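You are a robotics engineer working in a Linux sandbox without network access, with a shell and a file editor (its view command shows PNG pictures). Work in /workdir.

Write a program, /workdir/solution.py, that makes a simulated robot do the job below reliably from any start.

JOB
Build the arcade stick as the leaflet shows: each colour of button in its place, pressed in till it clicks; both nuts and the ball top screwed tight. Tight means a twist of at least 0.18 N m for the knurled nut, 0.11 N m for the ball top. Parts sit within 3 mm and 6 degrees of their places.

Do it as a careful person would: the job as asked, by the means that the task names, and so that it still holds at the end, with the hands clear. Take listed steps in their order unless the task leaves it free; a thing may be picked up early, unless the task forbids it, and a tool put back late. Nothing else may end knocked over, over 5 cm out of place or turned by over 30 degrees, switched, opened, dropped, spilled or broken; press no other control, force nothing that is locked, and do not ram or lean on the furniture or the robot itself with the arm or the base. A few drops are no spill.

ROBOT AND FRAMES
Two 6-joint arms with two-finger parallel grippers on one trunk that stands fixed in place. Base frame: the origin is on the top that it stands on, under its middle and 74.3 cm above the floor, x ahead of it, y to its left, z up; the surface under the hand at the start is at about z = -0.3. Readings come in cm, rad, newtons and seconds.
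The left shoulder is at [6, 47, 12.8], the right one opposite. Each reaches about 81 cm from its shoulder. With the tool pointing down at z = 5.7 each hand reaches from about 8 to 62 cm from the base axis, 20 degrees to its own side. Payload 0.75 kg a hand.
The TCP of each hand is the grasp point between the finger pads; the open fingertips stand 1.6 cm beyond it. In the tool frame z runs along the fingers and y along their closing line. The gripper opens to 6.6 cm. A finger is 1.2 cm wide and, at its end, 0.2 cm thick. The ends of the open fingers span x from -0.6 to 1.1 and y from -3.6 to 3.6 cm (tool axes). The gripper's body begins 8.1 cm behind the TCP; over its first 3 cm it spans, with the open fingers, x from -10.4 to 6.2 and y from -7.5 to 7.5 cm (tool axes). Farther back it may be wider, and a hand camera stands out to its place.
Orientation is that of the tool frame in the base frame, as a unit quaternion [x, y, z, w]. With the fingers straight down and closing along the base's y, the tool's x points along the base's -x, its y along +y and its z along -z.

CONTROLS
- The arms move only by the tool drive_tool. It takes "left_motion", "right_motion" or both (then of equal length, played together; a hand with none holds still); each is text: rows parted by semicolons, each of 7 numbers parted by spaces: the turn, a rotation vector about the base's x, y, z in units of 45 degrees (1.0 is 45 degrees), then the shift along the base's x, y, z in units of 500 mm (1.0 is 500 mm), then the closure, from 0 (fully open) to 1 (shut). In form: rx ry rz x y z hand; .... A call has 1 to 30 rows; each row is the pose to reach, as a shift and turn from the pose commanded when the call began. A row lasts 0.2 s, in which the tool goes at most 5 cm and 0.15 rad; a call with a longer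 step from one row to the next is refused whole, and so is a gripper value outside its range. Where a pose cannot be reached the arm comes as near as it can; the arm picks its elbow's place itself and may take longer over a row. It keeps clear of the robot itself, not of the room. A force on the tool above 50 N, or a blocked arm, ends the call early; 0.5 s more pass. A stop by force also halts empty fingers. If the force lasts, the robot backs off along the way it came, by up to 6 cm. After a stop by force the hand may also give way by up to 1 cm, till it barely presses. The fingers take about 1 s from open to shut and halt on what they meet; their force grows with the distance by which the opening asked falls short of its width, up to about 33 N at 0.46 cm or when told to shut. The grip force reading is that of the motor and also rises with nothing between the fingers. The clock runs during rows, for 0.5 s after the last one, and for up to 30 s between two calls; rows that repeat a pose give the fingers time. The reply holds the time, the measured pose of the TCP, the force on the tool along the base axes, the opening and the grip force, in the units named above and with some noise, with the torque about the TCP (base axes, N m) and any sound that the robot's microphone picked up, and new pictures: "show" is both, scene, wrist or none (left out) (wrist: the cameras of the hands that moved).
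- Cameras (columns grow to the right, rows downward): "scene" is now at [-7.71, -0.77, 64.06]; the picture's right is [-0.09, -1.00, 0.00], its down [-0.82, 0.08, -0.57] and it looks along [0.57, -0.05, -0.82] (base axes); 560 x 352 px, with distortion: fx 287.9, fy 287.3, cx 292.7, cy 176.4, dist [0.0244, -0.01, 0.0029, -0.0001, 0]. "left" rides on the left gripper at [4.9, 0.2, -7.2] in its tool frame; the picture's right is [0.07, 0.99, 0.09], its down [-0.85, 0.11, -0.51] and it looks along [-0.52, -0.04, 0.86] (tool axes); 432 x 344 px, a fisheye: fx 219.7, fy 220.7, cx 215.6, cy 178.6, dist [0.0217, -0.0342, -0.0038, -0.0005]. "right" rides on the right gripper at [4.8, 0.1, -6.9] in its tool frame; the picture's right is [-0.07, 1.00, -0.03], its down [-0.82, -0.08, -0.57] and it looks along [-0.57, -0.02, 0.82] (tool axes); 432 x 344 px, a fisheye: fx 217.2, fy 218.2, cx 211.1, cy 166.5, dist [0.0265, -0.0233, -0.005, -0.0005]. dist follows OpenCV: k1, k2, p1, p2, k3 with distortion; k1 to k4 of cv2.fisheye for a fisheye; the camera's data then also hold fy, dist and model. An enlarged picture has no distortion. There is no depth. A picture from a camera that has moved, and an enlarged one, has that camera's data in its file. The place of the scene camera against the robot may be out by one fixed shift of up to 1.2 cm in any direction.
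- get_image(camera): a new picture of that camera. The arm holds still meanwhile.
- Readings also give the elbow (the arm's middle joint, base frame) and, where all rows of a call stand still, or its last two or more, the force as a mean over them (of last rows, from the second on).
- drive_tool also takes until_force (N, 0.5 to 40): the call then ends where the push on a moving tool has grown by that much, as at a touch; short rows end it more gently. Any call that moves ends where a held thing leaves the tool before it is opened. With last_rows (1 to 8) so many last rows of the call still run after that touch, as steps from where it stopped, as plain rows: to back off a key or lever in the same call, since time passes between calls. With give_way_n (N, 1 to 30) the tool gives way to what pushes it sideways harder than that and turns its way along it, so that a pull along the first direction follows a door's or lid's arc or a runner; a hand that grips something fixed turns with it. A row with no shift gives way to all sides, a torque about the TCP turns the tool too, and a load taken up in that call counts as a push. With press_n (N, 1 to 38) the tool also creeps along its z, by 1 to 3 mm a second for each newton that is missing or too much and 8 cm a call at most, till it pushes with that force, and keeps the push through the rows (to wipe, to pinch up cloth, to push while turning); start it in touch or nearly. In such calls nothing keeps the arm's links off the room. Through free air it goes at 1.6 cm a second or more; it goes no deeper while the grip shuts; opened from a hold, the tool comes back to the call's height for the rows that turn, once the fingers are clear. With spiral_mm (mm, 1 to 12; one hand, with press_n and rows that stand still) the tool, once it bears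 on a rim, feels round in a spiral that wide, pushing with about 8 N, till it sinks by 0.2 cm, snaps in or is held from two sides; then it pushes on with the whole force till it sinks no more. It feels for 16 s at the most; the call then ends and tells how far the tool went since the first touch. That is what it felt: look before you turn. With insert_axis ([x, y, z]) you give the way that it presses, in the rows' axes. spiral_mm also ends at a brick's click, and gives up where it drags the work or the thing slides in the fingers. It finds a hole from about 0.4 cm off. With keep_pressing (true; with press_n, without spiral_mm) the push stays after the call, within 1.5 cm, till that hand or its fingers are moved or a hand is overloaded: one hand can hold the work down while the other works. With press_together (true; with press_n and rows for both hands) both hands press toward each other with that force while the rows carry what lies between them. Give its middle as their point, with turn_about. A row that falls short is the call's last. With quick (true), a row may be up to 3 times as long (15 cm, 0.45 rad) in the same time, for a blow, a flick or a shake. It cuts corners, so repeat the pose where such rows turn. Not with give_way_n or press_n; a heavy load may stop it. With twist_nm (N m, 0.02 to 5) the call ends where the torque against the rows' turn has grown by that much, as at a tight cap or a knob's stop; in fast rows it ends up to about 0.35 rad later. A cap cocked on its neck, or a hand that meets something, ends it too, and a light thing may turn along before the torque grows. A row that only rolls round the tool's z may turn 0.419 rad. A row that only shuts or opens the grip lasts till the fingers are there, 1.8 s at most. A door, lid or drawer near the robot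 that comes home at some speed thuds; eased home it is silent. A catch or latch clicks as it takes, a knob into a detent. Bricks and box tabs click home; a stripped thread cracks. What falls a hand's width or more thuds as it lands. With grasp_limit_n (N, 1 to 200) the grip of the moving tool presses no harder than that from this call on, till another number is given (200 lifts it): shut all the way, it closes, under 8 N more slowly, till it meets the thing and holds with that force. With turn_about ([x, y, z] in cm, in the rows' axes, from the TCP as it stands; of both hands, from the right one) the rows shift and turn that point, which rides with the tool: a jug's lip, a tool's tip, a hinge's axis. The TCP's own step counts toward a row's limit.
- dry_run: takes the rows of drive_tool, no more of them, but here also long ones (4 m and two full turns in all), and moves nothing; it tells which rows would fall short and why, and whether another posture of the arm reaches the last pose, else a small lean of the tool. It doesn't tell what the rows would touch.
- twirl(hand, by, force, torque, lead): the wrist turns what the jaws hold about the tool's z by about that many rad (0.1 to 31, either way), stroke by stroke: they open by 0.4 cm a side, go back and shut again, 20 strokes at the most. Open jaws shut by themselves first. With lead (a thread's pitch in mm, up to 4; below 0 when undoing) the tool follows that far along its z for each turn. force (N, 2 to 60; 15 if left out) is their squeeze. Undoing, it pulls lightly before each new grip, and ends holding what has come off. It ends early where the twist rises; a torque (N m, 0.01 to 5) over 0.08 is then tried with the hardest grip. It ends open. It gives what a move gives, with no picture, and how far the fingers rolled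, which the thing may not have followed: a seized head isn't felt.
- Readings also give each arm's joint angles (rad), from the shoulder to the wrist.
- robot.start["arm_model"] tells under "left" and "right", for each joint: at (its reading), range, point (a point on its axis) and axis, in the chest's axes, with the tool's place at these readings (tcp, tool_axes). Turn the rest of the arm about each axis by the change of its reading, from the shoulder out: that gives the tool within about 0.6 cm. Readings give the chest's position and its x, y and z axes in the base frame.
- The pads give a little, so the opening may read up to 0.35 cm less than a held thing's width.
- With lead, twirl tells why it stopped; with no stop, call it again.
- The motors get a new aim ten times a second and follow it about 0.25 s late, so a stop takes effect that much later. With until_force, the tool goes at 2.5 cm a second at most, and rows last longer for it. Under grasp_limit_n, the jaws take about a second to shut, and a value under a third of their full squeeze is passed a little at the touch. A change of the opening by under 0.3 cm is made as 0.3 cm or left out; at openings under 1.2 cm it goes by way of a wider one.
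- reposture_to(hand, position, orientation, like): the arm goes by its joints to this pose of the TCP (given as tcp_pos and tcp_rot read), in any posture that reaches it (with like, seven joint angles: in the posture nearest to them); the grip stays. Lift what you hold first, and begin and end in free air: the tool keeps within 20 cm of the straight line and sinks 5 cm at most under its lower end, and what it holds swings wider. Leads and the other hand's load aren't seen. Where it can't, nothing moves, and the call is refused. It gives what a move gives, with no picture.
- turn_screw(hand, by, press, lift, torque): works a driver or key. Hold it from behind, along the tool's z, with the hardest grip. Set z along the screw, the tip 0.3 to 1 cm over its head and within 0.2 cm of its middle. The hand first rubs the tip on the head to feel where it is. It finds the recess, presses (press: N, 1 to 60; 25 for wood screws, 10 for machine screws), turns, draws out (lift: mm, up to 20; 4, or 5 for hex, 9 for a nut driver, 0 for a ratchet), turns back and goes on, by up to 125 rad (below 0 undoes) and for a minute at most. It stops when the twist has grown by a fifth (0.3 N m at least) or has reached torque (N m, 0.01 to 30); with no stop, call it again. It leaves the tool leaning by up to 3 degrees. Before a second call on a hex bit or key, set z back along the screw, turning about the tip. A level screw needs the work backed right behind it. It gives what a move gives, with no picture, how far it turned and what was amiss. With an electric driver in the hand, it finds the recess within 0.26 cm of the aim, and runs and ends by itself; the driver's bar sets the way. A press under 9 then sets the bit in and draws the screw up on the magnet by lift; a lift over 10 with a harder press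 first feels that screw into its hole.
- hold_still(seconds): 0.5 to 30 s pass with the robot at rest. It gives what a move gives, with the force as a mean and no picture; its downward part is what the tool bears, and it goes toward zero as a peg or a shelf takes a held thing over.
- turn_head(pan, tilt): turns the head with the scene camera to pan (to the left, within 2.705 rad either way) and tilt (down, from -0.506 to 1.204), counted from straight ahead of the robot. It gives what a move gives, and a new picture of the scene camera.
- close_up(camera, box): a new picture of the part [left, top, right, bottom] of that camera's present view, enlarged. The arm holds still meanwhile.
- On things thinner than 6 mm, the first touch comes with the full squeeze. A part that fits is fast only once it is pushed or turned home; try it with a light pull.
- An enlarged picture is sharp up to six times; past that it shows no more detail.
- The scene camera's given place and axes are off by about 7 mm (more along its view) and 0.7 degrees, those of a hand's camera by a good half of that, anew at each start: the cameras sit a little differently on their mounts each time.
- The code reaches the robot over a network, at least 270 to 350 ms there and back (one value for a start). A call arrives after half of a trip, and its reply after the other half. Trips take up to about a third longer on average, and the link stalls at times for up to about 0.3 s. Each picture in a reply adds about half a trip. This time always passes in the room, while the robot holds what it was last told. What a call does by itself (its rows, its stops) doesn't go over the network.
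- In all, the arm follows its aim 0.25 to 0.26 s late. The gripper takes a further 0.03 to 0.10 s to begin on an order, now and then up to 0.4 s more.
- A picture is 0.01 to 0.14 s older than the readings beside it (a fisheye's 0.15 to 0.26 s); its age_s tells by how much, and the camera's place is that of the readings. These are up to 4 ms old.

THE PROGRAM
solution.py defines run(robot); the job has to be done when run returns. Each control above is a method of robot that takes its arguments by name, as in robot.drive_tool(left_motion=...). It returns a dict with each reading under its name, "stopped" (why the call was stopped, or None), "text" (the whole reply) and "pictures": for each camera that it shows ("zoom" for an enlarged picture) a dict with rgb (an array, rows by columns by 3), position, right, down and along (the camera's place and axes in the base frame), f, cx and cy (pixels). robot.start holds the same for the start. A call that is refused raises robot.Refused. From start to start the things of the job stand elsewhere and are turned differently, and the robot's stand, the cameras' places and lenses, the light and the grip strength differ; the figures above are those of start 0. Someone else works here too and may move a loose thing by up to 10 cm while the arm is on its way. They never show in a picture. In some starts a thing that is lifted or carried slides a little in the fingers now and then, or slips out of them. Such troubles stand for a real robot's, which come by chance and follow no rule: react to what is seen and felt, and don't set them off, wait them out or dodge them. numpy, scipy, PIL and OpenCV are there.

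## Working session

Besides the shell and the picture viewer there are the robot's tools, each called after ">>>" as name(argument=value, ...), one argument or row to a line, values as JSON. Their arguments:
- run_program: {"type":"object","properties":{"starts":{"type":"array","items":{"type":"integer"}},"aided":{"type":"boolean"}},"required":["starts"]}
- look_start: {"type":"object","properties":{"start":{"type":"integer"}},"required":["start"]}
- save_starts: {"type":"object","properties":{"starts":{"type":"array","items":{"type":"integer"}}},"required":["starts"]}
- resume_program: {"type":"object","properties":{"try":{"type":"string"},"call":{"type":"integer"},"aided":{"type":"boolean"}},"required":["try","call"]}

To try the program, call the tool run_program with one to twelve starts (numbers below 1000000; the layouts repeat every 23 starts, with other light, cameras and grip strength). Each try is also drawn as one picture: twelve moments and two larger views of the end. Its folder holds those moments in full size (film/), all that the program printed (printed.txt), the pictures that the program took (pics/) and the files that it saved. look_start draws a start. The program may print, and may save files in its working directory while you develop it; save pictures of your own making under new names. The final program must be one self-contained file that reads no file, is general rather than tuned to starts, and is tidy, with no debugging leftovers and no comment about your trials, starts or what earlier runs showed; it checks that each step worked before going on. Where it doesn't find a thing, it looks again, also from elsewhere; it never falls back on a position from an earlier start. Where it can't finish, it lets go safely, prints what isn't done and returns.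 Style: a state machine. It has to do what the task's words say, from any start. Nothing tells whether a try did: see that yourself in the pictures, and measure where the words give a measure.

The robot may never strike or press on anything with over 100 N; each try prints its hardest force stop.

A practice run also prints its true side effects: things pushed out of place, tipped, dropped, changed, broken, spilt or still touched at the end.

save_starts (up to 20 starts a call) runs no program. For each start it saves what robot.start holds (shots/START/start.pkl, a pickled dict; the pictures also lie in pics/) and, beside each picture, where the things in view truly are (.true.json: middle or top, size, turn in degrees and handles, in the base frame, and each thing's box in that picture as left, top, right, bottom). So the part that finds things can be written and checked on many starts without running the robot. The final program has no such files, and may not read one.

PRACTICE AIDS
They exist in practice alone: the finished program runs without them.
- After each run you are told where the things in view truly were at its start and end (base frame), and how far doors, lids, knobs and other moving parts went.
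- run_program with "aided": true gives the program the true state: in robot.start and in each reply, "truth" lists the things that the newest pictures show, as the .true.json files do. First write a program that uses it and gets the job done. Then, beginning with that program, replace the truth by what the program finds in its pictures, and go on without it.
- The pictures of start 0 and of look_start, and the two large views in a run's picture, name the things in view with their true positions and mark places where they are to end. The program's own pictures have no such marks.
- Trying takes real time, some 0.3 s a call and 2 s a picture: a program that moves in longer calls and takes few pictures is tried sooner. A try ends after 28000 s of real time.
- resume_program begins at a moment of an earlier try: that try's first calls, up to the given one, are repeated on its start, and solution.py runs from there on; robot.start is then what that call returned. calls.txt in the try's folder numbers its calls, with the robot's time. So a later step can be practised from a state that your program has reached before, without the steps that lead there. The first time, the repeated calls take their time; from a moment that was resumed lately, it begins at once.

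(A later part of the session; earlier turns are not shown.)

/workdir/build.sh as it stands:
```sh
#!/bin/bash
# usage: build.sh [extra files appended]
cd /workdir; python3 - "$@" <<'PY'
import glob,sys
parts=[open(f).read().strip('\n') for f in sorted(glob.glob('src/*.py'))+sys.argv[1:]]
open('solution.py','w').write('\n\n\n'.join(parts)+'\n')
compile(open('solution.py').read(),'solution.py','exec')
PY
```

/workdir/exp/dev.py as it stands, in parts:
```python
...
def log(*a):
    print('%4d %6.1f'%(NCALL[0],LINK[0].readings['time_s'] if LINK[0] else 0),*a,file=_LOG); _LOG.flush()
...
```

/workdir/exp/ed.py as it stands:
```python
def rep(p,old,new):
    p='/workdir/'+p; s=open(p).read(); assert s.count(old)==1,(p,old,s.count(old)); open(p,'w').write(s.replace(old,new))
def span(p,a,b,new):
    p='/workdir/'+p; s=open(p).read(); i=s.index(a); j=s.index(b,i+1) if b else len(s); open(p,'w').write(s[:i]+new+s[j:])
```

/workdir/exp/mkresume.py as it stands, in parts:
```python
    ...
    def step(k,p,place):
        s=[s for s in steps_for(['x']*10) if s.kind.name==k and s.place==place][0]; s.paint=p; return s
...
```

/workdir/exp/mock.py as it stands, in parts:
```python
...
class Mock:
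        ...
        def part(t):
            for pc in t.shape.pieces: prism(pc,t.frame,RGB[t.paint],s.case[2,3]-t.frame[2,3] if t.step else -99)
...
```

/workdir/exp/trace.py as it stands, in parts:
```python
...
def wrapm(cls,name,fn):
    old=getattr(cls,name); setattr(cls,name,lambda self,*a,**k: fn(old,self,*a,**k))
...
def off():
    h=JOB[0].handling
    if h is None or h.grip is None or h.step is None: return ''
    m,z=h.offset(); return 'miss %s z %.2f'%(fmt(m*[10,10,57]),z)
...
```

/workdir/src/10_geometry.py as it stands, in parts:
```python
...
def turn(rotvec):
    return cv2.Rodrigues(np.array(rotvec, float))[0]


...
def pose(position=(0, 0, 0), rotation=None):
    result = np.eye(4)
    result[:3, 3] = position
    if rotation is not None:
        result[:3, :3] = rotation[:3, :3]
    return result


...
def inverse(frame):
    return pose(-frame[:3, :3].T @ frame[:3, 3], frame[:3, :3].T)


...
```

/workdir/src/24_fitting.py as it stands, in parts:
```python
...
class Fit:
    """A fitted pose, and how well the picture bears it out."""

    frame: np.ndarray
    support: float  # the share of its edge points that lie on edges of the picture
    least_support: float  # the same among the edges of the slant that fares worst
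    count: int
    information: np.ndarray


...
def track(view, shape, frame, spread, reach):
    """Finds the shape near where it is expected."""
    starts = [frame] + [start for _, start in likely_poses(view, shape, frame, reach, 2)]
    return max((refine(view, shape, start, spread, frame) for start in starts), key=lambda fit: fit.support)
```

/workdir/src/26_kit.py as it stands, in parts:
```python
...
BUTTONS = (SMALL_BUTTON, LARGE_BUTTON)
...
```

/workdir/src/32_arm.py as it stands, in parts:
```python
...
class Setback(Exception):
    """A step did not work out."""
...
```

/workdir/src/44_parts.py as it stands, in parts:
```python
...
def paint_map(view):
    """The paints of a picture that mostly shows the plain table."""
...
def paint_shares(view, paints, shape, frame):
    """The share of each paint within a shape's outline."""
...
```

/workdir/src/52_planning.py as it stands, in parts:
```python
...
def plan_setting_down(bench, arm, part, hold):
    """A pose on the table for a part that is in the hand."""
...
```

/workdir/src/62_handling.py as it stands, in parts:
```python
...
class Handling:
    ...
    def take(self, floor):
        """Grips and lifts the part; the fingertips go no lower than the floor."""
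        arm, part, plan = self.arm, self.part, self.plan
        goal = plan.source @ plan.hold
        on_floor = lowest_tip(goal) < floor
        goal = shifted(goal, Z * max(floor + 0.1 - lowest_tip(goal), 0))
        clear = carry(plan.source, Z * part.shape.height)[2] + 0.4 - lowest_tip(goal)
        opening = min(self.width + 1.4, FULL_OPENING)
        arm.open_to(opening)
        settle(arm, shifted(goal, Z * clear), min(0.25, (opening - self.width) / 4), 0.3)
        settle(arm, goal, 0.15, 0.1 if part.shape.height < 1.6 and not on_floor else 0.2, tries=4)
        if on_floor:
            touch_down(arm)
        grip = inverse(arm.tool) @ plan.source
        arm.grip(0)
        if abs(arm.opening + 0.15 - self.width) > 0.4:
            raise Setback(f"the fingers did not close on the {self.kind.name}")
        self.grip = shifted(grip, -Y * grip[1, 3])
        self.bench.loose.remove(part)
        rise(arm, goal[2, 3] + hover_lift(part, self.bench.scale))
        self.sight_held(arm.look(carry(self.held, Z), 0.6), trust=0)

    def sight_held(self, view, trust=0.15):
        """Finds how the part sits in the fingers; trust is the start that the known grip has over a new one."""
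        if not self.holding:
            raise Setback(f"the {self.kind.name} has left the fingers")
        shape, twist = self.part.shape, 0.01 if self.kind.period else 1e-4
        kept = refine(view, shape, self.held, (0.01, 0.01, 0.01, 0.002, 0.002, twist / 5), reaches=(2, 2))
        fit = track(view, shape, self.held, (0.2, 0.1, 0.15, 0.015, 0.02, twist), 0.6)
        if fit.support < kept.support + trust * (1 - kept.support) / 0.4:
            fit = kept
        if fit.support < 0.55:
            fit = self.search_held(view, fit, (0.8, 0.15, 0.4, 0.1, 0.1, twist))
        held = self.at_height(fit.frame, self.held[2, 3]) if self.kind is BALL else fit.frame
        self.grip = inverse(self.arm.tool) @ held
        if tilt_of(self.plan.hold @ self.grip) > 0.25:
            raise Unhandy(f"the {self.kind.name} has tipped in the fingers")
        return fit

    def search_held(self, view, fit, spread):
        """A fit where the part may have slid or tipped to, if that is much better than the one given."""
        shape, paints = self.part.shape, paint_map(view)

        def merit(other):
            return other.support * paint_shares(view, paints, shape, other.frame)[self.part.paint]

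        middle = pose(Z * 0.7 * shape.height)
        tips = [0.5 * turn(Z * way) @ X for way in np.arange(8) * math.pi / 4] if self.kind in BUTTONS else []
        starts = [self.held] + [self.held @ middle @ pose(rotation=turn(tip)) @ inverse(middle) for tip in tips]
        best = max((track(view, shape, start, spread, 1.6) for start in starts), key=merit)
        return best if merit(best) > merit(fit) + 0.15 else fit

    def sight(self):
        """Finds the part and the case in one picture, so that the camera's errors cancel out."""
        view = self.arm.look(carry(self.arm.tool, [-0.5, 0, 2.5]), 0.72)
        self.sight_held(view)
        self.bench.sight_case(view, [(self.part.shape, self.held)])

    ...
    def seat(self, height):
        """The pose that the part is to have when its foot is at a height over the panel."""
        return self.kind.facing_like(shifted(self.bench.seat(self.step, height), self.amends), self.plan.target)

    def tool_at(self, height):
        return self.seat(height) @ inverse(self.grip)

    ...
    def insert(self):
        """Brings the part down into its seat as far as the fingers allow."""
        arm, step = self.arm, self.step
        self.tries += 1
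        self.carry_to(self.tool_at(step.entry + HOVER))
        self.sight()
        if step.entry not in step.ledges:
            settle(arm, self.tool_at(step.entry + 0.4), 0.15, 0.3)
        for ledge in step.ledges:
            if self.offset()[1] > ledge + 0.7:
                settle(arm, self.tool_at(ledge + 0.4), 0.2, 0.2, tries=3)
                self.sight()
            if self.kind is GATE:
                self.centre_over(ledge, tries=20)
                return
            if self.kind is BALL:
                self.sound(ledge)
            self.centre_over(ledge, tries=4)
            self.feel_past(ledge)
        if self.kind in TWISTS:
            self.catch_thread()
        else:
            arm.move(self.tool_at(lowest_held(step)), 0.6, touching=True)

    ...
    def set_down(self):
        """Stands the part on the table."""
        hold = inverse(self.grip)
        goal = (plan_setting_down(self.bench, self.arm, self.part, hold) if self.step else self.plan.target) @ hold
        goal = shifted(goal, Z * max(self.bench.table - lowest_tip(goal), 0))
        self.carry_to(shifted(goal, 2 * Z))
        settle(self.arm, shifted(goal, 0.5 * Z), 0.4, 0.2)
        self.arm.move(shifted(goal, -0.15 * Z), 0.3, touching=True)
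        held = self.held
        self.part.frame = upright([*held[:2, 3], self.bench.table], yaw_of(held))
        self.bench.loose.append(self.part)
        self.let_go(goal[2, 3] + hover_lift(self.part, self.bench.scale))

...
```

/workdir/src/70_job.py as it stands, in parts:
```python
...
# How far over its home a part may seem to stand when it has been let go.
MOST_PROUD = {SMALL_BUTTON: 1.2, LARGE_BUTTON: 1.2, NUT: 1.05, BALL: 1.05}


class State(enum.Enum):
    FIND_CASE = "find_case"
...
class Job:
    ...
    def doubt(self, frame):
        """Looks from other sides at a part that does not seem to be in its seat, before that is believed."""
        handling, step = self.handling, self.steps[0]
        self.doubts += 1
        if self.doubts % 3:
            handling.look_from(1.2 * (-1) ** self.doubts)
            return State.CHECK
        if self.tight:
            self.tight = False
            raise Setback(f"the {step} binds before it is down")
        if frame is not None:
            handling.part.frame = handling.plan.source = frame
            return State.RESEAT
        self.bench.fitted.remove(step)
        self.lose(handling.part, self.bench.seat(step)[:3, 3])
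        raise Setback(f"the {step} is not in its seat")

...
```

```bash
cd /workdir; cat src/32_arm.py src/60_moves.py src/64_screwing.py; cat exp/trace.py exp/dev.py exp/S.py
```

```text
# --------------------------------------------------------------------------
# Driving an arm whose joints stick and whose readings are offset
# --------------------------------------------------------------------------

FULL_OPENING = 6.6
FINGERTIP = 1.6
ROW_SHIFT, ROW_TURN = 3.0, 0.1
SHOULDER, WRIST, ROLL = 1, slice(3, 6), 5
JOINT_STIFFNESS = np.array([165.0, 180.0, 440.0, 68.0, 140.0, 30.0])


class Setback(Exception):
    """A step did not work out."""


class Unhandy(Setback):
    """A step cannot be done with this arm or with this grip."""


class Link:
    """The robot and its newest readings."""

    def __init__(self, robot):
        self.robot = robot
        self.readings = dict(robot.start)
        self.clicks = 0

    def call(self, control, **arguments):
        try:
            reply = getattr(self.robot, control)(**arguments)
        except self.robot.Refused as refusal:
            raise Setback(f"{control} was refused: {refusal}") from refusal
        self.readings.update(reply)
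        self.clicks += bool(re.search(r"heard.*(snap|click)", reply["text"]))
        return reply

    def close_up(self, camera, middle, half, size):
        """An enlarged picture about a pixel; the box is kept inside the camera's picture."""
        half = np.minimum(half, np.array(size) / 2)
        middle = np.clip(middle, half, np.array(size) - half)
        box = [int(round(edge)) for edge in (*(middle - half), *(middle + half))]
        return View(self.call("close_up", camera=camera, box=box)["pictures"]["zoom"])


class Arm:
    """One arm. Poses and postures are true ones, unless they are named as told."""

    def __init__(self, link, side):
        self.link, self.side = link, side
        start = link.readings
        self.chain = Kinematics(start["arm_model"][side], start["chest position"])
        self.foot = self.chain.shoulder * [1, 1, 0]
        self.offsets, self.mount_error, self.slack = np.zeros((3, 6))
        self.tried_out, self.bad_stances = {}, []
        self.closure = float(np.clip(1 - self.opening / FULL_OPENING, 0, 1))
        self.lens = View(start["pictures"][side])
        self.told_mount = inverse(self.told) @ self.lens.told

    def _read(self, name):
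        return np.array(self.link.readings[f"{self.side}_{name}"], float)

    @property
    def told(self):
        return pose(self._read("tcp_pos"), Rotation.from_quat(self._read("tcp_rot")).as_matrix())

    @property
    def joints(self):
        coarse = self._read("joint angles")[MOVING_JOINTS]
        fine = self.chain.solve(self.told, coarse)
        return coarse if fine is None else fine

    @property
    def posture(self):
        return self.joints + self.offsets

    @property
    def tool(self):
        return self.chain.forward(self.posture)

    @property
    def mount(self):
        return nudged(self.told_mount, self.mount_error)

    @property
    def opening(self):
        return float(self._read("gripper_width"))

    @property
    def rolled(self):
        """How far the hand is turned from its middle, in the sense that tightens."""
        return self.chain.roll_sense * self.posture[ROLL]

    @property
    def twist(self):
        """The torque that resists a tightening turn."""
        return float(-self._read("moment") @ self.told[:3, 2])

    def bearing(self, point):
        return math.atan2(point[1] - self.chain.shoulder[1], point[0] - self.chain.shoulder[0])

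    def look(self, point=None, half_angle=0.55):
        """An enlarged picture of the hand's camera about a point, or about the fingertips."""
        point = carry(self.tool, Z * FINGERTIP) if point is None else point
        middle = self.lens.project_local(carry(inverse(self.tool @ self.mount), point))
        half = np.full(2, min(half_angle * self.lens.focal[0], self.lens.height / 2))
        return self.place(self.link.close_up(self.side, middle, half, (self.lens.width, self.lens.height)))

    def place(self, view):
        """Gives a picture of the hand's camera its true pose, and marks the fingers in it."""
        tool = self.tool
        view.pose = nudged(tool @ inverse(self.told) @ view.told, self.mount_error)
        for finger in Fingers(self.opening).both(Fingers.BODY):
            view.cover(carry(tool, finger))
        return view

    def _levers(self, posture):
        """How far the wrist stands out from the shoulder and from the elbow."""
        points = self.chain.chain(posture)[1]
        return np.linalg.norm((points[4] - points[1:3])[:, :2], axis=1)

    def dead_band(self, posture):
        """How far each joint's aim must lead before the joint follows."""
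        return np.array([2.6, 5.5 + 0.28 * self._levers(posture)[0], 7.8, 1.7, 2.9, 2.5]) * 1e-3

    def command(self, aim):
        """The pose to ask for, so that the joints tend to an aim under the arm's own weight."""
        shoulder, elbow = self._levers(aim)
        return self.chain.forward(aim - np.array([0, 0.56 * shoulder - 2.4, 0.19 * elbow, 0, 0, 0]) * 1e-3)

    def _aims(self, path):
        """Aims for told joint angles along a path, which lead each joint by its dead band."""
        headings, anchor = np.zeros_like(path), self.joints
        for row, joints in enumerate(path):
            moved = np.abs(joints - anchor) > 0.0012
            headings[row] = np.sign(joints - anchor) * moved
            anchor = np.where(moved, joints, anchor)
        for row in range(len(path) - 2, -1, -1):
            headings[row] = np.where(headings[row] == 0, headings[row + 1], headings[row])
        aims, slack = [], np.zeros(6)
        for joints, heading in zip(path, headings):
            slack = np.where(heading == 0, slack, heading * self.dead_band(joints))
            aims.append(joints + slack)
        return aims

    def _send(self, poses):
        """Drives from the first of these commanded poses through the others."""
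        route = [poses[0]]
        for goal in poses[1:]:
            last = route[-1]
            step = step_between(last, goal)
            longest_turn = 0.41 if length(step[:5]) < 0.002 else 0.14
            pieces = int(max(length(step[:3]) / 4.8, length(step[3:]) / longest_turn)) + 1
            route += [blend(last, goal, (i + 1) / pieces) for i in range(pieces)]
        for first in range(0, len(route) - 1, 30):
            motion = motion_text(route[first:first + 31], self.closure)
            reply = self.link.call("drive_tool", **{f"{self.side}_motion": motion})
            if reply["stopped"]:
                self.slack = np.zeros(6)
                raise Setback(f"a move was stopped: {reply['stopped']}")

    def _drive(self, aims):
        self._send([self.command(aim) for aim in (self.joints + self.slack, *aims)])
        self.slack = aims[-1] - self.joints

    def follow(self, path, touching=False):
        """Moves through postures, one for each row. In free air, where it ends tells the slack anew."""
        before = self.joints
        path = np.array(path) - self.offsets
        aims = self._aims(path)
        self._drive(aims)
        if not touching:
            after = self.joints
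            band = self.dead_band(after)
            self.slack = np.clip(aims[-1] - np.where(np.abs(after - before) > 0.006, path[-1], after), -band, band)

    def line(self, start, goal, step=ROW_SHIFT):
        """Postures that take the tool straight from a posture to a pose, and slow at the end."""
        origin = self.chain.forward(start)
        way = step_between(origin, goal)
        path = [start]
        for share in eased(max(length(way[:3]), length(way[3:]) * ROW_SHIFT / ROW_TURN), step):
            path.append(self.chain.solve(blend(origin, goal, share), path[-1]))
            if path[-1] is None:
                raise Unhandy("a straight move leaves the arm's reach")
        return path[1:]

    def swing(self, start, goal):
        """Postures that turn the joints evenly from one posture to another."""
        poses = [self.chain.forward(start + (goal - start) * share) for share in np.linspace(0, 1, 5)]
        steps = [step_between(a, b) for a, b in zip(poses, poses[1:])]
        rows = int(sum(max(length(s[:3]) / ROW_SHIFT, length(s[3:]) / ROW_TURN) for s in steps) / 1.3) + 1
        return [start + (goal - start) * (row + 1) / rows for row in range(rows)]

    def move(self, goal, step=ROW_SHIFT, touching=False):
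        self.follow(self.line(self.posture, goal, step), touching)

    def sink(self, point, miss, dip, sway=0.0, touching=True):
        """Dips the shoulder alone, so that the tool bears lightly on what it meets.

        The wrist meanwhile makes up for a miss (x, y, yaw) of a point that rides with the tool,
        and sways that point about.
        """
        posture = self.posture
        jacobian = self.chain.jacobian(posture, point)[1][[0, 1, 5]]
        beats = np.arange(1, 19) * 2 * math.pi / 18 if sway else np.zeros(1)
        swaying = sway * np.c_[np.sin(3 * beats), 1.2 * np.sin(beats), 0.1 * np.sin(2 * beats)]
        shifts = np.vstack([swaying @ turn(Z * self.bearing(point)).T, np.zeros((3, 3))])
        path = np.tile(posture, (len(shifts), 1))
        path[:, WRIST] += np.linalg.solve(jacobian[:, WRIST], (shifts + miss - jacobian[:, SHOULDER] * dip / 2).T).T
        path[1:, SHOULDER] += dip
        self.follow(path, touching)

    def push(self, point, force):
        """Bears straight down with a point of the tool that is in touch."""
        joints = self.joints
        lead = -self.chain.jacobian(self.posture, point)[1][2] / 100 * force / JOINT_STIFFNESS
        aim = joints + lead + np.sign(lead) * self.dead_band(joints) * (np.abs(lead) > 0.002)
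        self._drive([*np.linspace(joints + self.slack, aim, 6)[1:], aim, aim])

    def roll(self, by, step, keep_aim=False):
        """Turns the hand about its axis in the sense that tightens. The other joints rest, or keep their aim."""
        aim, rows = self.joints, int(abs(by) / step) + 1
        aim += self.slack * (1 if keep_aim else np.eye(6)[ROLL])
        shares = np.minimum(np.arange(rows + 2) / rows, 1)
        self._drive([aim + np.eye(6)[ROLL] * self.chain.roll_sense * by * share for share in shares])

    def admits(self, tool, lift):
        """Whether the robot lets the open hand come down to a pose, with a little room to spare toward its body."""
        key = (np.rint(tool / [0.1, 0.1, 0.1, 0.2]) + 0.0).tobytes()
        if key not in self.tried_out:
            inward = 0.3 * unit(min((self.foot - tool[:3, 3], -tool[:3, 3]), key=length) * [1, 1, 0])
            postures = [self.chain.reach(shifted(tool, inward + Z * height)) for height in np.linspace(lift, 0, 8)]
            if any(posture is None for posture in postures):
                return False
            descent = np.array(postures) - self.offsets
            aims = [*np.linspace(self.joints + self.slack, descent[0], 12), *descent[1:]]
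            motion = {f"{self.side}_motion": motion_text([self.command(aim) for aim in aims], 0.0)}
            self.tried_out[key] = "fall short" not in self.link.call("dry_run", **motion)["text"]
        return self.tried_out[key]

    def open_to(self, opening):
        """Sets the opening that the fingers take up during the next move."""
        self.closure = float(np.clip(1 - opening / FULL_OPENING, 0, 1))

    def grip(self, opening):
        self.open_to(opening)
        self._drive([self.joints + self.slack] * 2)


def motion_text(poses, closure):
    """The rows that lead from the first pose through the others."""
    rows, turned = [], np.zeros(3)
    for goal in poses[1:]:
        short = turn_vector(goal[:3, :3] @ poses[0][:3, :3].T)
        turned = min((short, short - 2 * math.pi * unit(short)), key=lambda way: length(way - turned))
        rows.append((*(turned / (math.pi / 4)), *((goal - poses[0])[:3, 3] / 50), closure))
    return "; ".join(" ".join(f"{value:.6f}" for value in row) for row in rows)


def eased(distance, step):
    """Shares of a way, row by row, with ever shorter steps toward its end."""
    left, stride = [0.0, 0.0], min(0.04, step)
    while left[-1] + stride < distance:
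        left.append(left[-1] + stride)
        stride = min(2.4 * stride, step)
    return 1 - np.array(left[::-1]) / max(distance, 1e-9)
# --------------------------------------------------------------------------
# Moves of a hand
# --------------------------------------------------------------------------

DIP = 0.006  # how far the shoulder's aim leads when the hand feels its way down


def travel(arm, goal, obstacles, load=()):
    """Takes the hand through free air to a pose; load is the balls that make up what it holds."""
    arm.follow(route(arm, goal, np.vstack([finger_balls(arm.opening), *load]), obstacles))


def park(arm, obstacles):
    """Takes the hand out of the way of the other hand and of the head's camera."""
    goal = pose([30.0, 1.25 * arm.chain.shoulder[1], 27.0], DOWN)
    if length(step_between(arm.tool, goal)[:3]) > 6:
        travel(arm, goal, obstacles)


def rise(arm, height):
    """Lifts the TCP to a height, however deep its last command lay."""
    goal = raised(arm, arm.posture, height, 0)
    for _ in range(7):
        if arm.tool[2, 3] > height - 0.4:
            return
        arm.move(goal, 1.5)
    raise Setback("the hand does not come up")


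def settle(arm, goal, aside, height, tries=5):
    """Repeats a move until the tool rests near enough to a pose, and tells whether it does."""
    far_off = False
    for _ in range(tries):
        arm.move(goal, 1.2)
        miss = arm.tool[:3, 3] - goal[:3, 3]
        was_far_off, far_off = far_off, max(miss[2], length(miss[:2])) > 0.7
        if miss[2] > 2.0 or (far_off and was_far_off):
            raise Setback("something is in the hand's way")
        if length(miss[:2]) < aside and abs(miss[2]) < height:
            return True
    return False


def touch_down(arm):
    """Lowers the hand, which is all but in touch, till it bears lightly on what lies under it."""
    stalls = 0
    for _ in range(7):
        height = arm.tool[2, 3]
        arm.sink(carry(arm.tool, Z * FINGERTIP), np.zeros(3), DIP * (1.3 + 0.8 * stalls))
        stalls = stalls + 1 if arm.tool[2, 3] > height - 0.08 else 0
        if stalls == 2:
            return


def viewpoint(arm, target, back, aside, height, roll, obstacles):
    """A pose from which the hand's camera sees a point, as near as can be to the one described."""
    foot, bearing = arm.foot, arm.bearing(target)
    distance = length((target - foot)[:2]) - back
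    for nearer in range(0, 24, 2):
        tool = pose(foot + turn(Z * bearing) @ [distance - nearer, aside, height], turn(Z * (bearing + roll)) @ DOWN)
        lean = turn_vector(turn_between(tool[:3, :3] @ [-0.4, 0, 0.92], target - carry(tool, arm.mount[:3, 3])))
        tool = pose(tool[:3, 3], turn(lean * 0.55 / max(length(lean), 0.55)) @ tool[:3, :3])
        posture = arm.chain.reach(tool)
        if posture is not None and posture[2] > 0.6 \
                and clearance(arm_balls(arm, posture, finger_balls(FULL_OPENING)), obstacles) > 3:
            return tool
    return None
# --------------------------------------------------------------------------
# Screwing a part down
# --------------------------------------------------------------------------

TWIST_MARGIN = 0.11  # the wrist's friction and noise show in the reading
SEAT_STIFFNESS = 0.8  # N m for each radian that a part is turned on after it has met its seat
SURE_TURN, MOST_TURN = 24.0, 60.0  # a part that has run its thread down has been turned by something between these
MOST_STRAIN = 0.5  # a longer turn under load means that the pads slip


class Screwing:
    """Turns a part that stands on its thread down and tight."""

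    def __init__(self, bench, arm, step):
        self.bench, self.arm, self.step = bench, arm, step
        self.width = step.kind.width * bench.scale
        self.stroke, self.start, self.lift = plan_turning(bench, arm, step)
        self.wanted = TWISTS[step.kind] + TWIST_MARGIN

    def run(self):
        """Makes strokes till the part resists, and at once resists a new grip too."""
        arm = self.arm
        arm.open_to(self.width + 1.6)
        travel(arm, shifted(self.start, Z * self.lift), self.bench.obstacles())
        self.take_aim()
        resists = False
        while self.step.turned < MOST_TURN:
            self.take_hold()
            before = self.step.turned
            resists = self.make_stroke(testing=resists)
            arm.grip(self.width + 1.6)
            if resists:
                rise(arm, self.start[2, 3] + self.lift)
                if self.step.turned - before < 2 * MOST_STRAIN:
                    return
            arm.roll(-arm.rolled - self.stroke / 2, 0.4)
            if resists:
                self.take_aim()
        raise Setback(f"the {self.step} does not come down on its seat")

    def take_aim(self):
        """Looks where the seat is now, since a hard turn can shift the case."""
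        known = self.bench.seat(self.step)
        self.bench.sight_case(self.arm.look(known[:3, 3], 0.72))
        self.start = shifted(self.start, (self.bench.seat(self.step) - known)[:3, 3])

    def take_hold(self):
        """Grips the part high enough that the fingertips do not rub on what lies under it."""
        arm = self.arm
        for higher in (0.0, 0.0, 0.1, 0.2):
            goal = shifted(self.start, Z * higher)
            if length((arm.tool - goal)[:3, 3] * [1, 1, 0.7]) > 0.13:
                settle(arm, goal, 0.13, 0.18, tries=4)
            arm.grip(0)
            if abs(arm.opening + 0.15 - self.width) < 0.4 and arm.tool[2, 3] > self.start[2, 3] - 0.22:
                return
            arm.grip(self.width + 1.6)
        raise Setback(f"the fingers get no hold on the {self.step}")

    def make_stroke(self, testing):
        """Turns in steps that cannot overshoot the wanted twist by much, and tells whether the part resists."""
        done = strain = twist = 0.0
        while done < self.stroke or twist >= self.wanted:
            longest = 0.05 if testing and done < 0.2 else min(self.stroke - done, 0.41)
            angle = max(min((self.wanted + 0.08 - twist) / SEAT_STIFFNESS, longest), 0.04)
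            self.arm.roll(angle, 0.21, keep_aim=done > 0)
            done += angle
            self.step.turned += angle
            before, twist = twist, self.arm.twist
            strain = strain + angle if min(before, twist) > self.wanted - 0.08 else 0.0
            if (twist if testing else min(before, twist)) >= self.wanted or strain > MOST_STRAIN:
                return True
        return False
# ---- development tracing of the state machine
import traceback
MM=np.array([10,10,10,57,57,57])
def fmt(v): return '['+' '.join('%.1f'%x for x in v)+']'
def wrapm(cls,name,fn):
    old=getattr(cls,name); setattr(cls,name,lambda self,*a,**k: fn(old,self,*a,**k))
JOB=[None]; TRUTH={}
Arm.force=property(lambda self: self._read("ft_force"))
def _state(name):
    def f(old,self):
        JOB[0]=self; LINK[0]=self.link; TAG[0]=name
        try: r=old(self)
        except Setback as e: log('SETBACK',name,e); raise
        b=self.bench
        if name in('survey','search'):
            log(name,len(b.loose),'; '.join('%s-%s %d (%d,%d)'%(p.kind.name[:4],p.paint[:3],100*p.merit,*p.spot[:2]) for p in b.loose))
        if name=='calibrate':
            log('calibrated scale %.3f table %.2f'%(b.scale,b.table),[s.paint[:3] for s in self.steps[:10]]); rec('cal',fix=np.eye(4),case=b.case,scale=b.scale)
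            if 'PICK' in globals(): self.steps=[self.steps[i] for i in PICK]
        if name=='choose' and r is State.GRASP:
            p=self.handling.plan; log('STEP',self.steps[0],p.arm.side,'cost %.1f lean %.2f'%(p.cost,math.asin(-p.hold[2,0])),'' if p.step else 'RELAY','r %.0f %.0f'%tuple(length((f[:3,3]-p.arm.chain.shoulder)[:2]) for f in(p.source,p.target)))
        if name=='choose': snapshot(self)
        return r
    return f
def snapshot(j):
    b=j.bench
    rec('snap',case=b.case,scale=b.scale,table=b.table,sheet=(b.fixtures[-1][0].pieces[0].half[0]/22,b.fixtures[-1][1]),loose=[(p.kind.name,p.paint,p.frame,p.merit) for p in b.loose],
        steps=[(s.kind.name,s.paint,s.place) for s in j.steps],fitted=[(s.kind.name,s.paint,s.place) for s in b.fitted],head=(j.head.shift,j.head.twist),
        arms=[(a.offsets,a.mount_error,a.slack,a.closure) for a in j.arms])
for _s in State: wrapm(Job,_s.value,_state(_s.value))
def _sp(old,self,view,part,frame):
    r=old(self,view,part,frame); log('  hover',r and '%.2f %s'%(r.merit,fmt(step_between(frame,r.frame)*MM))); rec('fit',what='hover',name=part.kind.name,frame=r.frame if r else frame); return r
wrapm(Bench,'sight_part',_sp)
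def _sh(old,self,view,**k):
    g=self.grip; r=old(self,view,**k); log('  held %.2f'%r.support,fmt(step_between(g,self.grip)*MM),'open %.2f/%.2f'%(self.arm.opening,self.width)); rec('fit',what='held',name=self.kind.name,frame=r.frame); return r
wrapm(Handling,'sight_held',_sh)
def _sc(old,self,view,*a,**k):
    c=self.case; r=old(self,view,*a,**k); log('  case %.2f %d'%(r.support,r.count),fmt(step_between(c,self.case)*MM)); rec('fit',what='case',name='case',frame=r.frame); return r
wrapm(Bench,'sight_case',_sc)
def true_offset(h):
    T=h.arm.link.readings.get('truth') or []; c=[t for t in T if 'case' in t['name']]
    if not c or not h.step: return ''
    seat=h.seat(0)[:3,3]; me=[t for t in T if t['name'][-4:]==h.kind.name[-4:] or t['name'][:5]==h.kind.name[:5]]
    me=[t for t in me if length((t['centre']-seat)[:2])<2.5]
    return ' '.join('TRUE %s z %s tilt %s'%(fmt((np.array(t['centre'])-c[0]['centre']-(seat-h.bench.case[:3,3]))[:2]*10),t.get('foot_top_z'),t.get('tilt')) for t in me)
def off():
    h=JOB[0].handling
    if h is None or h.grip is None or h.step is None: return ''
    m,z=h.offset(); return 'miss %s z %.2f'%(fmt(m*[10,10,57]),z)
def _si(old,self): r=old(self); log('  sight',off(),true_offset(self)); return r
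wrapm(Handling,'sight',_si)
def _sk(old,self,point,miss,dip,sway=0.0,touching=True): r=old(self,point,miss,dip,sway,touching); log('    %s %.0f'%('sink' if touching else 'trim',dip*1e3)+(' sway %.1f'%(sway*10) if sway else ''),off(),'F %.0f'%self.force[2]); return r
wrapm(Arm,'sink',_sk)
def _pu(old,self,point,force):
    t=self.tool; c=self.link.clicks; r=old(self,point,force); log('    push',force,fmt(self.force),fmt((self.tool-t)[:3,3]*10),'CLICK'*(self.link.clicks-c)); return r
wrapm(Arm,'push',_pu)
def _ro(old,self,by,step,**k):
    q=self.joints; h=JOB[0].handling; st=''
    try: old(self,by,step,**k)
    except Setback: st='STOP'; raise
    finally: log('    roll %.2f got %.3f'%(by,(self.joints-q)[5]*self.chain.roll_sense),st,'M %.2f'%self.twist,'lead %.0f'%(1e3*self.slack[5]*self.chain.roll_sense),'at',fmt(((carry(self.tool,1.6*Z)-h.seat(0)[:3,3]))*10),'w %.2f g %.0f'%(self.opening,self._read('grip_force')))
wrapm(Arm,'roll',_ro)
def _ck(old,self): r=old(self); log('  CHECK',r if r is None else '%.2f'%step_between(self.bench.seat(self.step),r)[2],'panel z %.2f'%self.bench.case[2,3],true_offset(self)); return r
wrapm(Handling,'sight_seated',_ck)
def _co(old,self): log('misfit %.1f'%np.abs(self._misfits(self.values)).max()); return old(self)
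wrapm(Calibration,'weed',_co)
def _am(old,self,l): old(self,l); log('  amends',fmt(self.amends*10))
wrapm(Handling,'amend',_am)
def _ls(old,self): log('  release',off()); return old(self)
wrapm(Handling,'leave_seat',_ls)
_settle=settle
def settle(arm,goal,*a,**k):
    n=NCALL[0]; r=_settle(arm,goal,*a,**k); log('    settle',NCALL[0]-n,fmt((arm.tool-goal)[:3,3]*10)); return r
def run(robot):
    rec('start0',start=dict(robot.start))
    try: Job(robot).run()
    except Exception: log('CRASH',traceback.format_exc()[-600:]); print('CRASH')
    log('real time %.0f'%(time.time()-_T0))
# ---- development logging (appended only in test builds)
import pickle, time
np.set_printoptions(precision=2, suppress=True, linewidth=200)
_LOG=open('log.txt','w'); _REC=open('rec.pkl','wb'); _T0=time.time(); TAG=['']; NCALL=[0]; LINK=[None]
def log(*a):
    print('%4d %6.1f'%(NCALL[0],LINK[0].readings['time_s'] if LINK[0] else 0),*a,file=_LOG); _LOG.flush()
def rec(kind,**k):
    pickle.dump(dict(kind=kind,n=NCALL[0],tag=TAG[0],**k),_REC); _REC.flush()
_call=Link.call
def _logged_call(self,control,**arguments):
    LINK[0]=self
    r=_call(self,control,**arguments); NCALL[0]+=1
    extra=[l for l in r['text'].split('\n') if l and not l.startswith(('left_','right_','chest','head','time_s','left joints','right joints')) and 'f, cx' not in l and not l.startswith('stops so far')]
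    if extra: log('  >>',control,extra)
    rec('call',control=control,args={k:v for k,v in arguments.items() if 'motion' not in k},pics={c:{k:v for k,v in p.items() if k!='rgb'} for c,p in r['pictures'].items()},
        truth=r.get('truth') if r['pictures'] else None,st={k:v for k,v in self.readings.items() if k.startswith(('left_','right_','time'))})
    return r
Link.call=_logged_call
_follow=Arm.follow
def _logged_follow(self,path,*a,**o):
    q0=self.posture; s0=self.slack.copy(); r=_follow(self,path,*a,**o)
    rec('move',side=self.side,q0=q0,s0=s0,path=np.array(path),q1=self.posture,s1=self.slack.copy(),goal=self.chain.forward(path[-1]),got=self.tool)
    return r
Arm.follow=_logged_follow
_place=Arm.place
def _logged_place(self,view):
    v=_place(self,view); rec('view',side=self.side,pose=v.pose,tool=self.tool,opening=self.opening); return v
Arm.place=_logged_place

_hplace=Head.place
def _logged_hplace(self,view):
    v=_hplace(self,view); rec('sview',pose=v.pose); return v
Head.place=_logged_hplace
"""S.py runprefix: one-line-per-problem summary"""
import sys,glob,re
for d in sorted(glob.glob('/workdir/runs/%s_*'%sys.argv[1]),key=lambda d:int(d.split('start')[1])):
    L=open(d+'/log.txt').read().split('\n'); out=[]; step=''; chk=[]
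    for l in L:
        m=re.match(r' *(\d+) +([\d.]+) +(.*)',l)
        if not m: continue
        n,t,x=m.groups()
        if x.startswith('STEP'):
            step=re.sub(r' cost.*lean','',x[5:]).replace(' button','').replace('  ',' '); chk.append('-')
            if 'RELAY' in x: out.append(n+' RELAY')
        elif x.startswith('CHECK'): v=x.split()[1]; chk[-1]='N' if v=='None' else '%.0f'%(float(v)*10+.001)
        elif x.startswith(('SETBACK','CRASH')): out.append('%s [%s] %s'%(n,step,x[8:90]))
        elif x.startswith('>>') and not re.search(r"torque grew|dry_run|\['heard: (snap|click)[^']*'\]|close_up|turn_head",x): out.append(n+' '+x[14:110])
    print(d.split('/')[-1],'calls',n,'t',t,'chk',' '.join(chk).replace('-0','0'))
    for o in out[:int(sys.argv[2]) if len(sys.argv)>2 else 6]: print('    ',o)
```

```bash
cd /workdir/exp; cat > _e.py <<'EOF'
from ed import *
H='../src/62_handling.py'; J='../src/70_job.py'
rep(H,'''        if fit.support < 0.55:
            fit = self.search_held(view, fit, (0.8, 0.15, 0.4, 0.1, 0.1, twist))
''','''        if fit.support < 0.46:
            fit = self.search_held(view, fit, twist)
''')
span(H,'    def search_held(','    def sight(self)','''    def search_held(self, view, fit, twist):
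        """A fit where the part may have slid or tipped to, if that is much better than the one given."""
        shape, paints = self.part.shape, paint_map(view)

        def merit(other):
            return other.support * paint_shares(view, paints, shape, other.frame)[self.part.paint]

        fits = [track(view, shape, self.held, (0.8, 0.15, 0.4, 0.015, 0.02, twist), 1.6)]
        if self.kind in BUTTONS:
            pivot = pose(Z * 0.7 * shape.height)
            for way in np.arange(8) * math.pi / 4:
                tipped = self.held @ pivot @ pose(rotation=turn(0.5 * turn(Z * way) @ X)) @ inverse(pivot)
                fits.append(track(view, shape, tipped, (0.8, 0.15, 0.4, 0.1, 0.1, twist), 1.6))
        best = max(fits, key=merit)
        return best if merit(best) > merit(fit) + 0.15 else fit

''')
rep(H,'''        if abs(arm.opening + 0.15 - self.width) > 0.4:
            raise Setback(f"the fingers did not close on the {self.kind.name}")''','''        if not -0.55 < arm.opening - self.width < 0.4:
            raise Setback(f"the fingers did not close on the {self.kind.name}")''')
rep(H,'''        hold = inverse(self.grip)
        goal = (plan_setting_down(self.bench, self.arm, self.part, hold) if self.step else self.plan.target) @ hold
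''','''        self.tries += 1
        hold, planned = inverse(self.grip), self.step is None and self.tries == 1
        goal = (self.plan.target if planned else plan_setting_down(self.bench, self.arm, self.part, hold)) @ hold
''')
rep(J,'''        if frame is not None:
            handling.part.frame = handling.plan.source = frame
''','''        if frame is None and step.kind in BUTTONS and self.doubts == 3:
            frame = handling.seat(COCKED_HEIGHT)
        if frame is not None:
            handling.part.frame = handling.plan.source = frame
''')
rep(J,'''BALL: 1.05}
''','''BALL: 1.05}
# A button that is cocked in its hole does not look like itself; its foot is about this high over the panel.
COCKED_HEIGHT = -0.6
''')
EOF
python3 _e.py; cat ed.py; cd ..; sed -n 1,200p src/44_parts.py; grep -n "" runs/025_start14/log.txt | grep -A28 "STEP" | grep -B22 -A3 "CHECK None" | head -50 | cut -c1-150
```

```text
def rep(p,old,new):
    p='/workdir/'+p; s=open(p).read(); assert s.count(old)==1,(p,old,s.count(old)); open(p,'w').write(s.replace(old,new))
def span(p,a,b,new):
    p='/workdir/'+p; s=open(p).read(); i=s.index(a); j=s.index(b,i+1) if b else len(s); open(p,'w').write(s[:i]+new+s[j:])
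# --------------------------------------------------------------------------
# Finding loose parts
# --------------------------------------------------------------------------

PAINTS = ("other", "plain", "black", "red", "orange", "yellow", "green", "blue")
# The range of each colour's hue, and its least saturation.
COLOURS = {"red": (-25, 13, 0.42), "orange": (13, 36, 0.48), "yellow": (36, 80, 0.34),
           "green": (95, 175, 0.28), "blue": (180, 222, 0.42)}


@dataclass(eq=False)
class Part:
    """A part of the kit, and where it was last seen."""

    kind: Kind
    paint: str
    shape: Shape
    frame: np.ndarray
    merit: float = 1.0

    @property
    def spot(self):
        return self.frame[:3, 3]

    @property
    def middle(self):
        return carry(self.frame, Z * self.shape.height / 2)

    def same_as(self, other):
        return (self.kind, self.paint) == (other.kind, other.paint) and length(self.spot - other.spot) < 1.0


def paints_of(rgb, white):
    """The index in PAINTS for each pixel of an image, given how a plain surface looks in it."""
    hue, saturation, value = cv2.split(cv2.cvtColor((rgb / white).astype(np.float32), cv2.COLOR_RGB2HSV))
    hue = wrap(hue - 120, 360) + 120
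    paints = np.where(saturation < 0.24, PAINTS.index("plain"), 0).astype(np.uint8)
    paints[value < 0.42] = PAINTS.index("black")
    for name, (low, high, least) in COLOURS.items():
        paints[(hue > low) & (hue <= high) & (saturation > least) & (saturation * value > 0.13)] = PAINTS.index(name)
    return paints


def paint_map(view):
    """The paints of a picture that mostly shows the plain table."""
    smooth = cv2.GaussianBlur(view.rgb, (0, 0), 0.8)
    pixels = smooth[view.clear > 0] if view.clear.mean() > 0.05 else smooth.reshape(-1, 3)
    brightness = pixels.max(1)
    plain = (pixels.min(1) > 0.65 * brightness) & (brightness > 0.5 * np.percentile(brightness, 90))
    return paints_of(smooth, np.median(pixels[plain] if plain.any() else pixels, axis=0) + 1)


def paint_shares(view, paints, shape, frame):
    """The share of each paint within a shape's outline."""
    inside = np.zeros_like(paints)
    for piece in shape.solids:
        cv2.fillConvexPoly(inside, cv2.convexHull(np.rint(view.project(carry(frame, piece.hull()))).astype(np.int32)), 1)
    inside = cv2.erode(inside, np.ones((3, 3), np.uint8)) & view.clear
    counts = np.bincount(paints[inside > 0], minlength=len(PAINTS))
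    return dict(zip(PAINTS, counts / max(counts.sum(), 1)))


def lying_doubt(kind, aside, height):
    """The doubt about the pose of a part that stands on its foot."""
    return (aside, aside, height, 0.008, 0.008, 0.2 if kind.period else 1e-4)


def judge(view, paints, kind, shape, start):
    """The part that the picture shows near a pose, with a merit from 0 to 1."""
    fit = refine(view, shape, start, lying_doubt(kind, 1.0, 0.3), reaches=(6, 4, 3, 2, 2))
    shares = paint_shares(view, paints, shape, fit.frame)
    paint = max(kind.paints, key=shares.get)
    shown = view.shows(outline_in(view, shape, fit.frame)[1]).mean()
    support = min(fit.support, fit.least_support / 0.85)
    return Part(kind, paint, shape, fit.frame, support * min(1, shares[paint] / 0.7) ** 2 * min(1, shown / 0.6))


def find_parts(view, shapes, table, scale, spots, reach):
    """All that looks like a part within reach of these spots on the table."""
    paints, found = paint_map(view), []
    for spot in spots:
        pixel = view.project(spot + Z)
        half = (reach + 1.5) * view.pixels_per_cm(spot)
        (left, top), (right, bottom) = np.maximum([pixel - half, pixel + half], 0).astype(int)
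        window = np.s_[top:bottom, left:right]
        clear = view.clear[window] > 0
        if (view.edge_maps(1)[:EDGE_LAYERS, top:bottom, left:right].max(0)[clear] > 0.5).sum() < 12:
            continue
        present = np.bincount(paints[window][clear], minlength=len(PAINTS)) > view.pixels_per_cm(spot) ** 2
        for kind, shape in shapes.items():
            if not any(present[PAINTS.index(paint)] for paint in kind.paints):
                continue
            yaws = np.arange(0, kind.period, 0.65 / shape.radius) if kind.period else [0.0]
            starts = []
            for level, yaw in itertools.product(LEVELS.get(kind, (0.0,)), yaws):
                frame = upright([spot[0], spot[1], table + level * scale], yaw)
                starts += likely_poses(view, shape, frame, reach, 3, anywhere=True)
            starts.sort(key=lambda start: -start[0])
            found += [judge(view, paints, kind, shape, start) for merit, start in starts[:3] if merit > 0.2]
    return [part for part in found if part.merit > 0.35]


def distinct(parts):
    """Of the parts that would take up the same room, the likeliest."""
    kept = []
    for part in sorted(parts, key=lambda part: -part.merit):
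        if all(length((part.spot - other.spot)[:2]) > 0.8 * (part.shape.core + other.shape.core) for other in kept):
            kept.append(part)
    return kept
80: 193  410.2     push 22.0 [-0.7 1.8 27.5] [0.0 -0.2 -0.9] CLICK
81: 194  412.4 STEP yellow large button right cost 0.0 lean -0.00  r 32 51
82: 197  424.3   hover 0.70 [-3.3 0.7 -0.8 -0.2 -0.8 0.0]
83: 198  427.0     settle 1 [1.0 -0.7 1.3]
84: 199  429.2     settle 1 [-0.9 0.7 -1.6]
85: 202  433.3   held 0.64 [3.2 -0.3 -4.2 -0.6 -1.8 0.0] open 3.15/3.30
86: 204  438.9   held 0.57 [0.1 0.0 0.1 -0.0 0.1 -0.0] open 3.15/3.30
87: 204  438.9   case 0.98 472 [-0.7 -0.7 -0.6 0.1 0.2 0.1]
88: 204  438.9   sight miss [-0.8 0.5 0.0] z 1.38 TRUE [0.6 -1.8] z [6.2, 9.3] tilt 3
89: 205  441.7     settle 1 [0.6 0.1 -0.3]
90: 206  441.7   held 0.58 [0.1 0.0 0.1 -0.0 0.0 0.0] open 3.15/3.30
91: 206  441.7   case 0.97 429 [0.0 -0.1 0.0 -0.0 -0.0 -0.0]
92: 206  441.7   sight miss [-0.5 -0.0 0.0] z 0.37 TRUE [-0.4 -1.8] z [5.2, 8.4] tilt 3
93: 207  443.9     trim 6 miss [-0.8 -1.3 0.0] z 0.26 F 2
94: 208  445.6     trim 4 miss [-0.1 0.2 0.0] z 0.06 F 2
95: 209  447.2     sink 6 miss [0.8 0.9 0.0] z -0.29 F 4
96: 210  448.8     sink 6 miss [0.7 0.5 0.0] z -0.32 F 6
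97: 211  450.4     sink 8 miss [0.7 0.5 0.0] z -0.32 F 8
98: 212  455.4     sink 10 sway 1.0 miss [0.6 0.1 0.0] z -0.34 F 9
99: 213  460.4     sink 11 sway 1.5 miss [0.8 -0.8 0.0] z -0.42 F 6
100: 214  462.2   release miss [0.6 -0.4 0.0] z -0.42
101: 218  467.3   case 0.98 572 [0.2 0.2 -0.1 -0.1 0.1 -0.1]
102: 218  467.3   CHECK None panel z 4.62 TRUE [-0.3 1.2] z [2.8, 7.9] tilt 37
103: 221  474.6   case 0.94 563 [0.5 0.2 0.1 -0.1 -0.3 -0.0]
104: 221  474.6   CHECK None panel z 4.63 TRUE [-0.3 1.2] z [2.8, 7.9] tilt 37
105: 224  483.1   case 0.98 665 [-0.9 -0.8 0.4 0.1 0.4 0.1]
106: 224  483.1   CHECK 1.14 panel z 4.67 TRUE [-0.4 1.2] z [2.8, 7.9] tilt 37
107: 227  492.1 SETBACK press something is in the hand's way
108: 233  503.0   case 0.94 555 [0.3 0.7 -0.3 -0.0 -0.2 -0.0]
109: 233  503.0   CHECK None panel z 4.64 TRUE [-2.3 2.2] z [3.2, 7.8] tilt 40
--
112: 237  513.6 STEP yellow large button right cost 0.0 lean -0.00  r 31 51
113: 239  521.1   hover 0.78 [1.5 5.4 2.6 0.3 -0.8 0.0]Traceback (most recent call last):
  File "/workdir/exp/_e.py", line 3, in <module>
    rep(H,'''        if fit.support < 0.55:
    ~~~^^^^^^^^^^^^^^^^^^^^^^^^^^^^^^^^^^^^
                fit = self.search_held(view, fit, (0.8, 0.15, 0.4, 0.1, 0.1, twist))
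                ^^^^^^^^^^^^^^^^^^^^^^^^^^^^^^^^^^^^^^^^^^^^^^^^^^^^^^^^^^^^^^^^^^^^
    ''','''        if fit.support < 0.46:
    ^^^^^^^^^^^^^^^^^^^^^^^^^^^^^^^^^^^^^
                fit = self.search_held(view, fit, twist)
                ^^^^^^^^^^^^^^^^^^^^^^^^^^^^^^^^^^^^^^^^
    ''')
    ^^^^
  File "/workdir/exp/ed.py", line 2, in rep
    p='/workdir/'+p; s=open(p).read(); assert s.count(old)==1,(p,old,s.count(old)); open(p,'w').write(s.replace(old,new))
                       ~~~~^^^
FileNotFoundError: [Errno 2] No such file or directory: '/workdir/../src/62_handling.py'
```

```bash
cd /workdir/exp; sed -i "s#'../src/#'src/#g" _e.py; python3 _e.py; cd ..; cat exp/pick.py; cat > exp/cock.py <<'EOF'
# experiment: provoke cocked buttons by a false seat offset on the first try of each step
PICK=[0,2,3,6,7]
_SEEN=[]
def _ins(old,self):
    if self.step not in _SEEN:
        _SEEN.append(self.step); k=len(_SEEN)
        t=self.tool_at(0); off=[(0.25,0),(-0.25,0),(0.3,0),(0,0.28),(-0.2,0.2)][(k-1+int(self.bench.scale*1000))%5]
        self.amends=(t[:3,0]*off[0]+t[:3,1]*off[1])*[1,1,0]; log('  PROVOKE',off)
        try: return old(self)
        finally: self.amends=np.zeros(3)
    return old(self)
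wrapm(Handling,'insert',_ins)
EOF
./build.sh exp/dev.py exp/trace.py exp/cock.py; timeout 560 python3 exp/mock.py 12; grep -E "STEP|SETBACK|CRASH|PROV" /tmp/mock/12/log.txt | head -30
```

```text
PICK=[10,12,13,14,15,16,17]
CRASH
MOCK 12 calls 4 time 11 seated 0 clicked 0
   4   11.0 CRASH                                  ~~^^^^^^^^^^^^^^^^^
```

```bash
cd /workdir; tail -12 /tmp/mock/12/log.txt | cut -c1-200; grep -n "Fit(" src/*.py; grep -n "COCKED_HEIGHT\|0.46\|planned" src/*.py
```

```text
    try: r=old(self)
           ~~~^^^^^^
  File "/workdir/solution.py", line 2172, in find_case
    view, fit, scale = self.spot_case(PANEL_LEVEL)
                       ~~~~~~~~~~~~~~^^^^^^^^^^^^^
  File "/workdir/solution.py", line 2166, in spot_case
    fit = search_case(view, PANEL.scaled(scale), guess, 2.0)
  File "/workdir/solution.py", line 1172, in search_case
    best = Fit(frame, 0.0, 0, np.zeros((6, 6)))
TypeError: Fit.__init__() missing 1 required positional argument: 'information'

   4   11.0 real time 3
src/24_fitting.py:62:            return Fit(frame, 0.0, 0.0, 0, np.zeros((6, 6)))
src/24_fitting.py:78:    return Fit(frame, float(borne.mean()), float(least), int(borne.sum()), information)
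src/42_case.py:44:    best = Fit(frame, 0.0, 0, np.zeros((6, 6)))
src/26_kit.py:54:             Shape(Prism((2.89, 6.68), 0.04, 0.46, corner=0.62), Prism(0.79, 0, 0.47, solid=False),
src/62_handling.py:41:        """Hovers over the part and looks at it. Tells whether it still lies as planned."""
src/62_handling.py:86:        if fit.support < 0.46:
src/62_handling.py:226:        hold, planned = inverse(self.grip), self.step is None and self.tries == 1
src/62_handling.py:227:        goal = (self.plan.target if planned else plan_setting_down(self.bench, self.arm, self.part, hold)) @ hold
src/70_job.py:13:COCKED_HEIGHT = -0.6
src/70_job.py:268:            frame = handling.seat(COCKED_HEIGHT)
```

```bash
cd /workdir/exp; cat > _e.py <<'EOF'
from ed import *
rep('src/24_fitting.py','''    support: float  # the share of its edge points that lie on edges of the picture
    least_support: float  # the same among the edges of the slant that fares worst
    count: int
    information: np.ndarray
''','''    support: float = 0.0  # the share of its edge points that lie on edges of the picture
    least_support: float = 0.0  # the same among the edges of the slant that fares worst
    count: int = 0
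    information: np.ndarray = None
''')
rep('src/24_fitting.py','Fit(frame, 0.0, 0.0, 0, np.zeros((6, 6)))','Fit(frame)')
rep('src/42_case.py','Fit(frame, 0.0, 0, np.zeros((6, 6)))','Fit(frame)')
EOF
python3 _e.py; cd ..; grep -n "information" src/*.py | grep -v 24_fitting; grep -n -B6 "\.information" src/40_calibration.py | grep -n "support"; ./build.sh exp/dev.py exp/trace.py exp/cock.py; timeout 560 python3 exp/mock.py 12; grep -E "STEP|SETBACK|CRASH|PROV" /tmp/mock/12/log.txt | head -30
```

```text
src/40_calibration.py:11:def camera_weight(seen, information, play):
src/40_calibration.py:15:    doubt = 4 * adjoint @ np.linalg.inv(information + np.eye(6)) @ adjoint.T + np.diag(play**2)
src/40_calibration.py:34:        weight = camera_weight(seen, fit.information, ARM_PLAY)
src/40_calibration.py:48:        weight = camera_weight(seen, fit.information, FINGER_PLAY)
4:31-        if fit.support < 0.55:
13:46-                   for start in starts), key=lambda fit: fit.support)
The arcade stick is built.
MOCK 12 calls 208 time 379 seated 5 clicked 5
  69   99.8 STEP orange small button right cost 3.1 lean 0.38  r 29 62
  76  114.3   PROVOKE (0.25, 0)
  96  154.0 STEP green large button right cost 4.1 lean 0.38  r 59 64
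 103  168.7   PROVOKE (-0.25, 0)
 122  205.7 STEP yellow large button right cost 3.3 lean 0.38  r 51 62
 129  220.4   PROVOKE (0.3, 0)
 151  259.3 STEP red large button right cost 3.5 lean 0.26  r 21 61
 158  274.6   PROVOKE (0, 0.28)
 177  312.4 STEP white large button right cost 2.3 lean 0.16  r 45 59
 184  327.7   PROVOKE (-0.2, 0.2)
```

```bash
cd /workdir; sed -n 26,52p src/40_calibration.py
```

```text
        self.case_sightings, self.finger_sightings = [], []

    def sight_case(self, arm, view):
        """Learns from a picture of the case, and tells whether the case was found in it."""
        fit = search_case(view, PANEL.scaled(self.scale), self.case, 4.0)
        if fit.support < 0.55:
            return False
        seen = inverse(view.pose) @ fit.frame
        weight = camera_weight(seen, fit.information, ARM_PLAY)
        nominal = pose(seen[:3, 3] / self.scale, seen)
        self.case_sightings.append((arm, arm.joints, inverse(arm.told) @ view.told, nominal, weight))
        self._solve()
        return True

    def sight_fingers(self, arm):
        """Learns how a camera sits on its hand from a picture of the fingers."""
        view = arm.look(half_angle=0.52)
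        view.clear[:] = 1
        starts = [shifted(arm.tool, view.pose[:3, 2] * farther) for farther in (-0.6, -0.3, 0, 0.3, 0.6)]
        fit = max((track(view, Fingers(arm.opening), start, (0.5, 0.5, 0.5, 0.007, 0.007, 0.007), 0.8)
                   for start in starts), key=lambda fit: fit.support)
        seen = inverse(view.pose) @ fit.frame
        weight = camera_weight(seen, fit.information, FINGER_PLAY)
        self.finger_sightings.append((arm, inverse(arm.told) @ view.told, inverse(seen), weight))
        self._solve()

    def weed(self):
```

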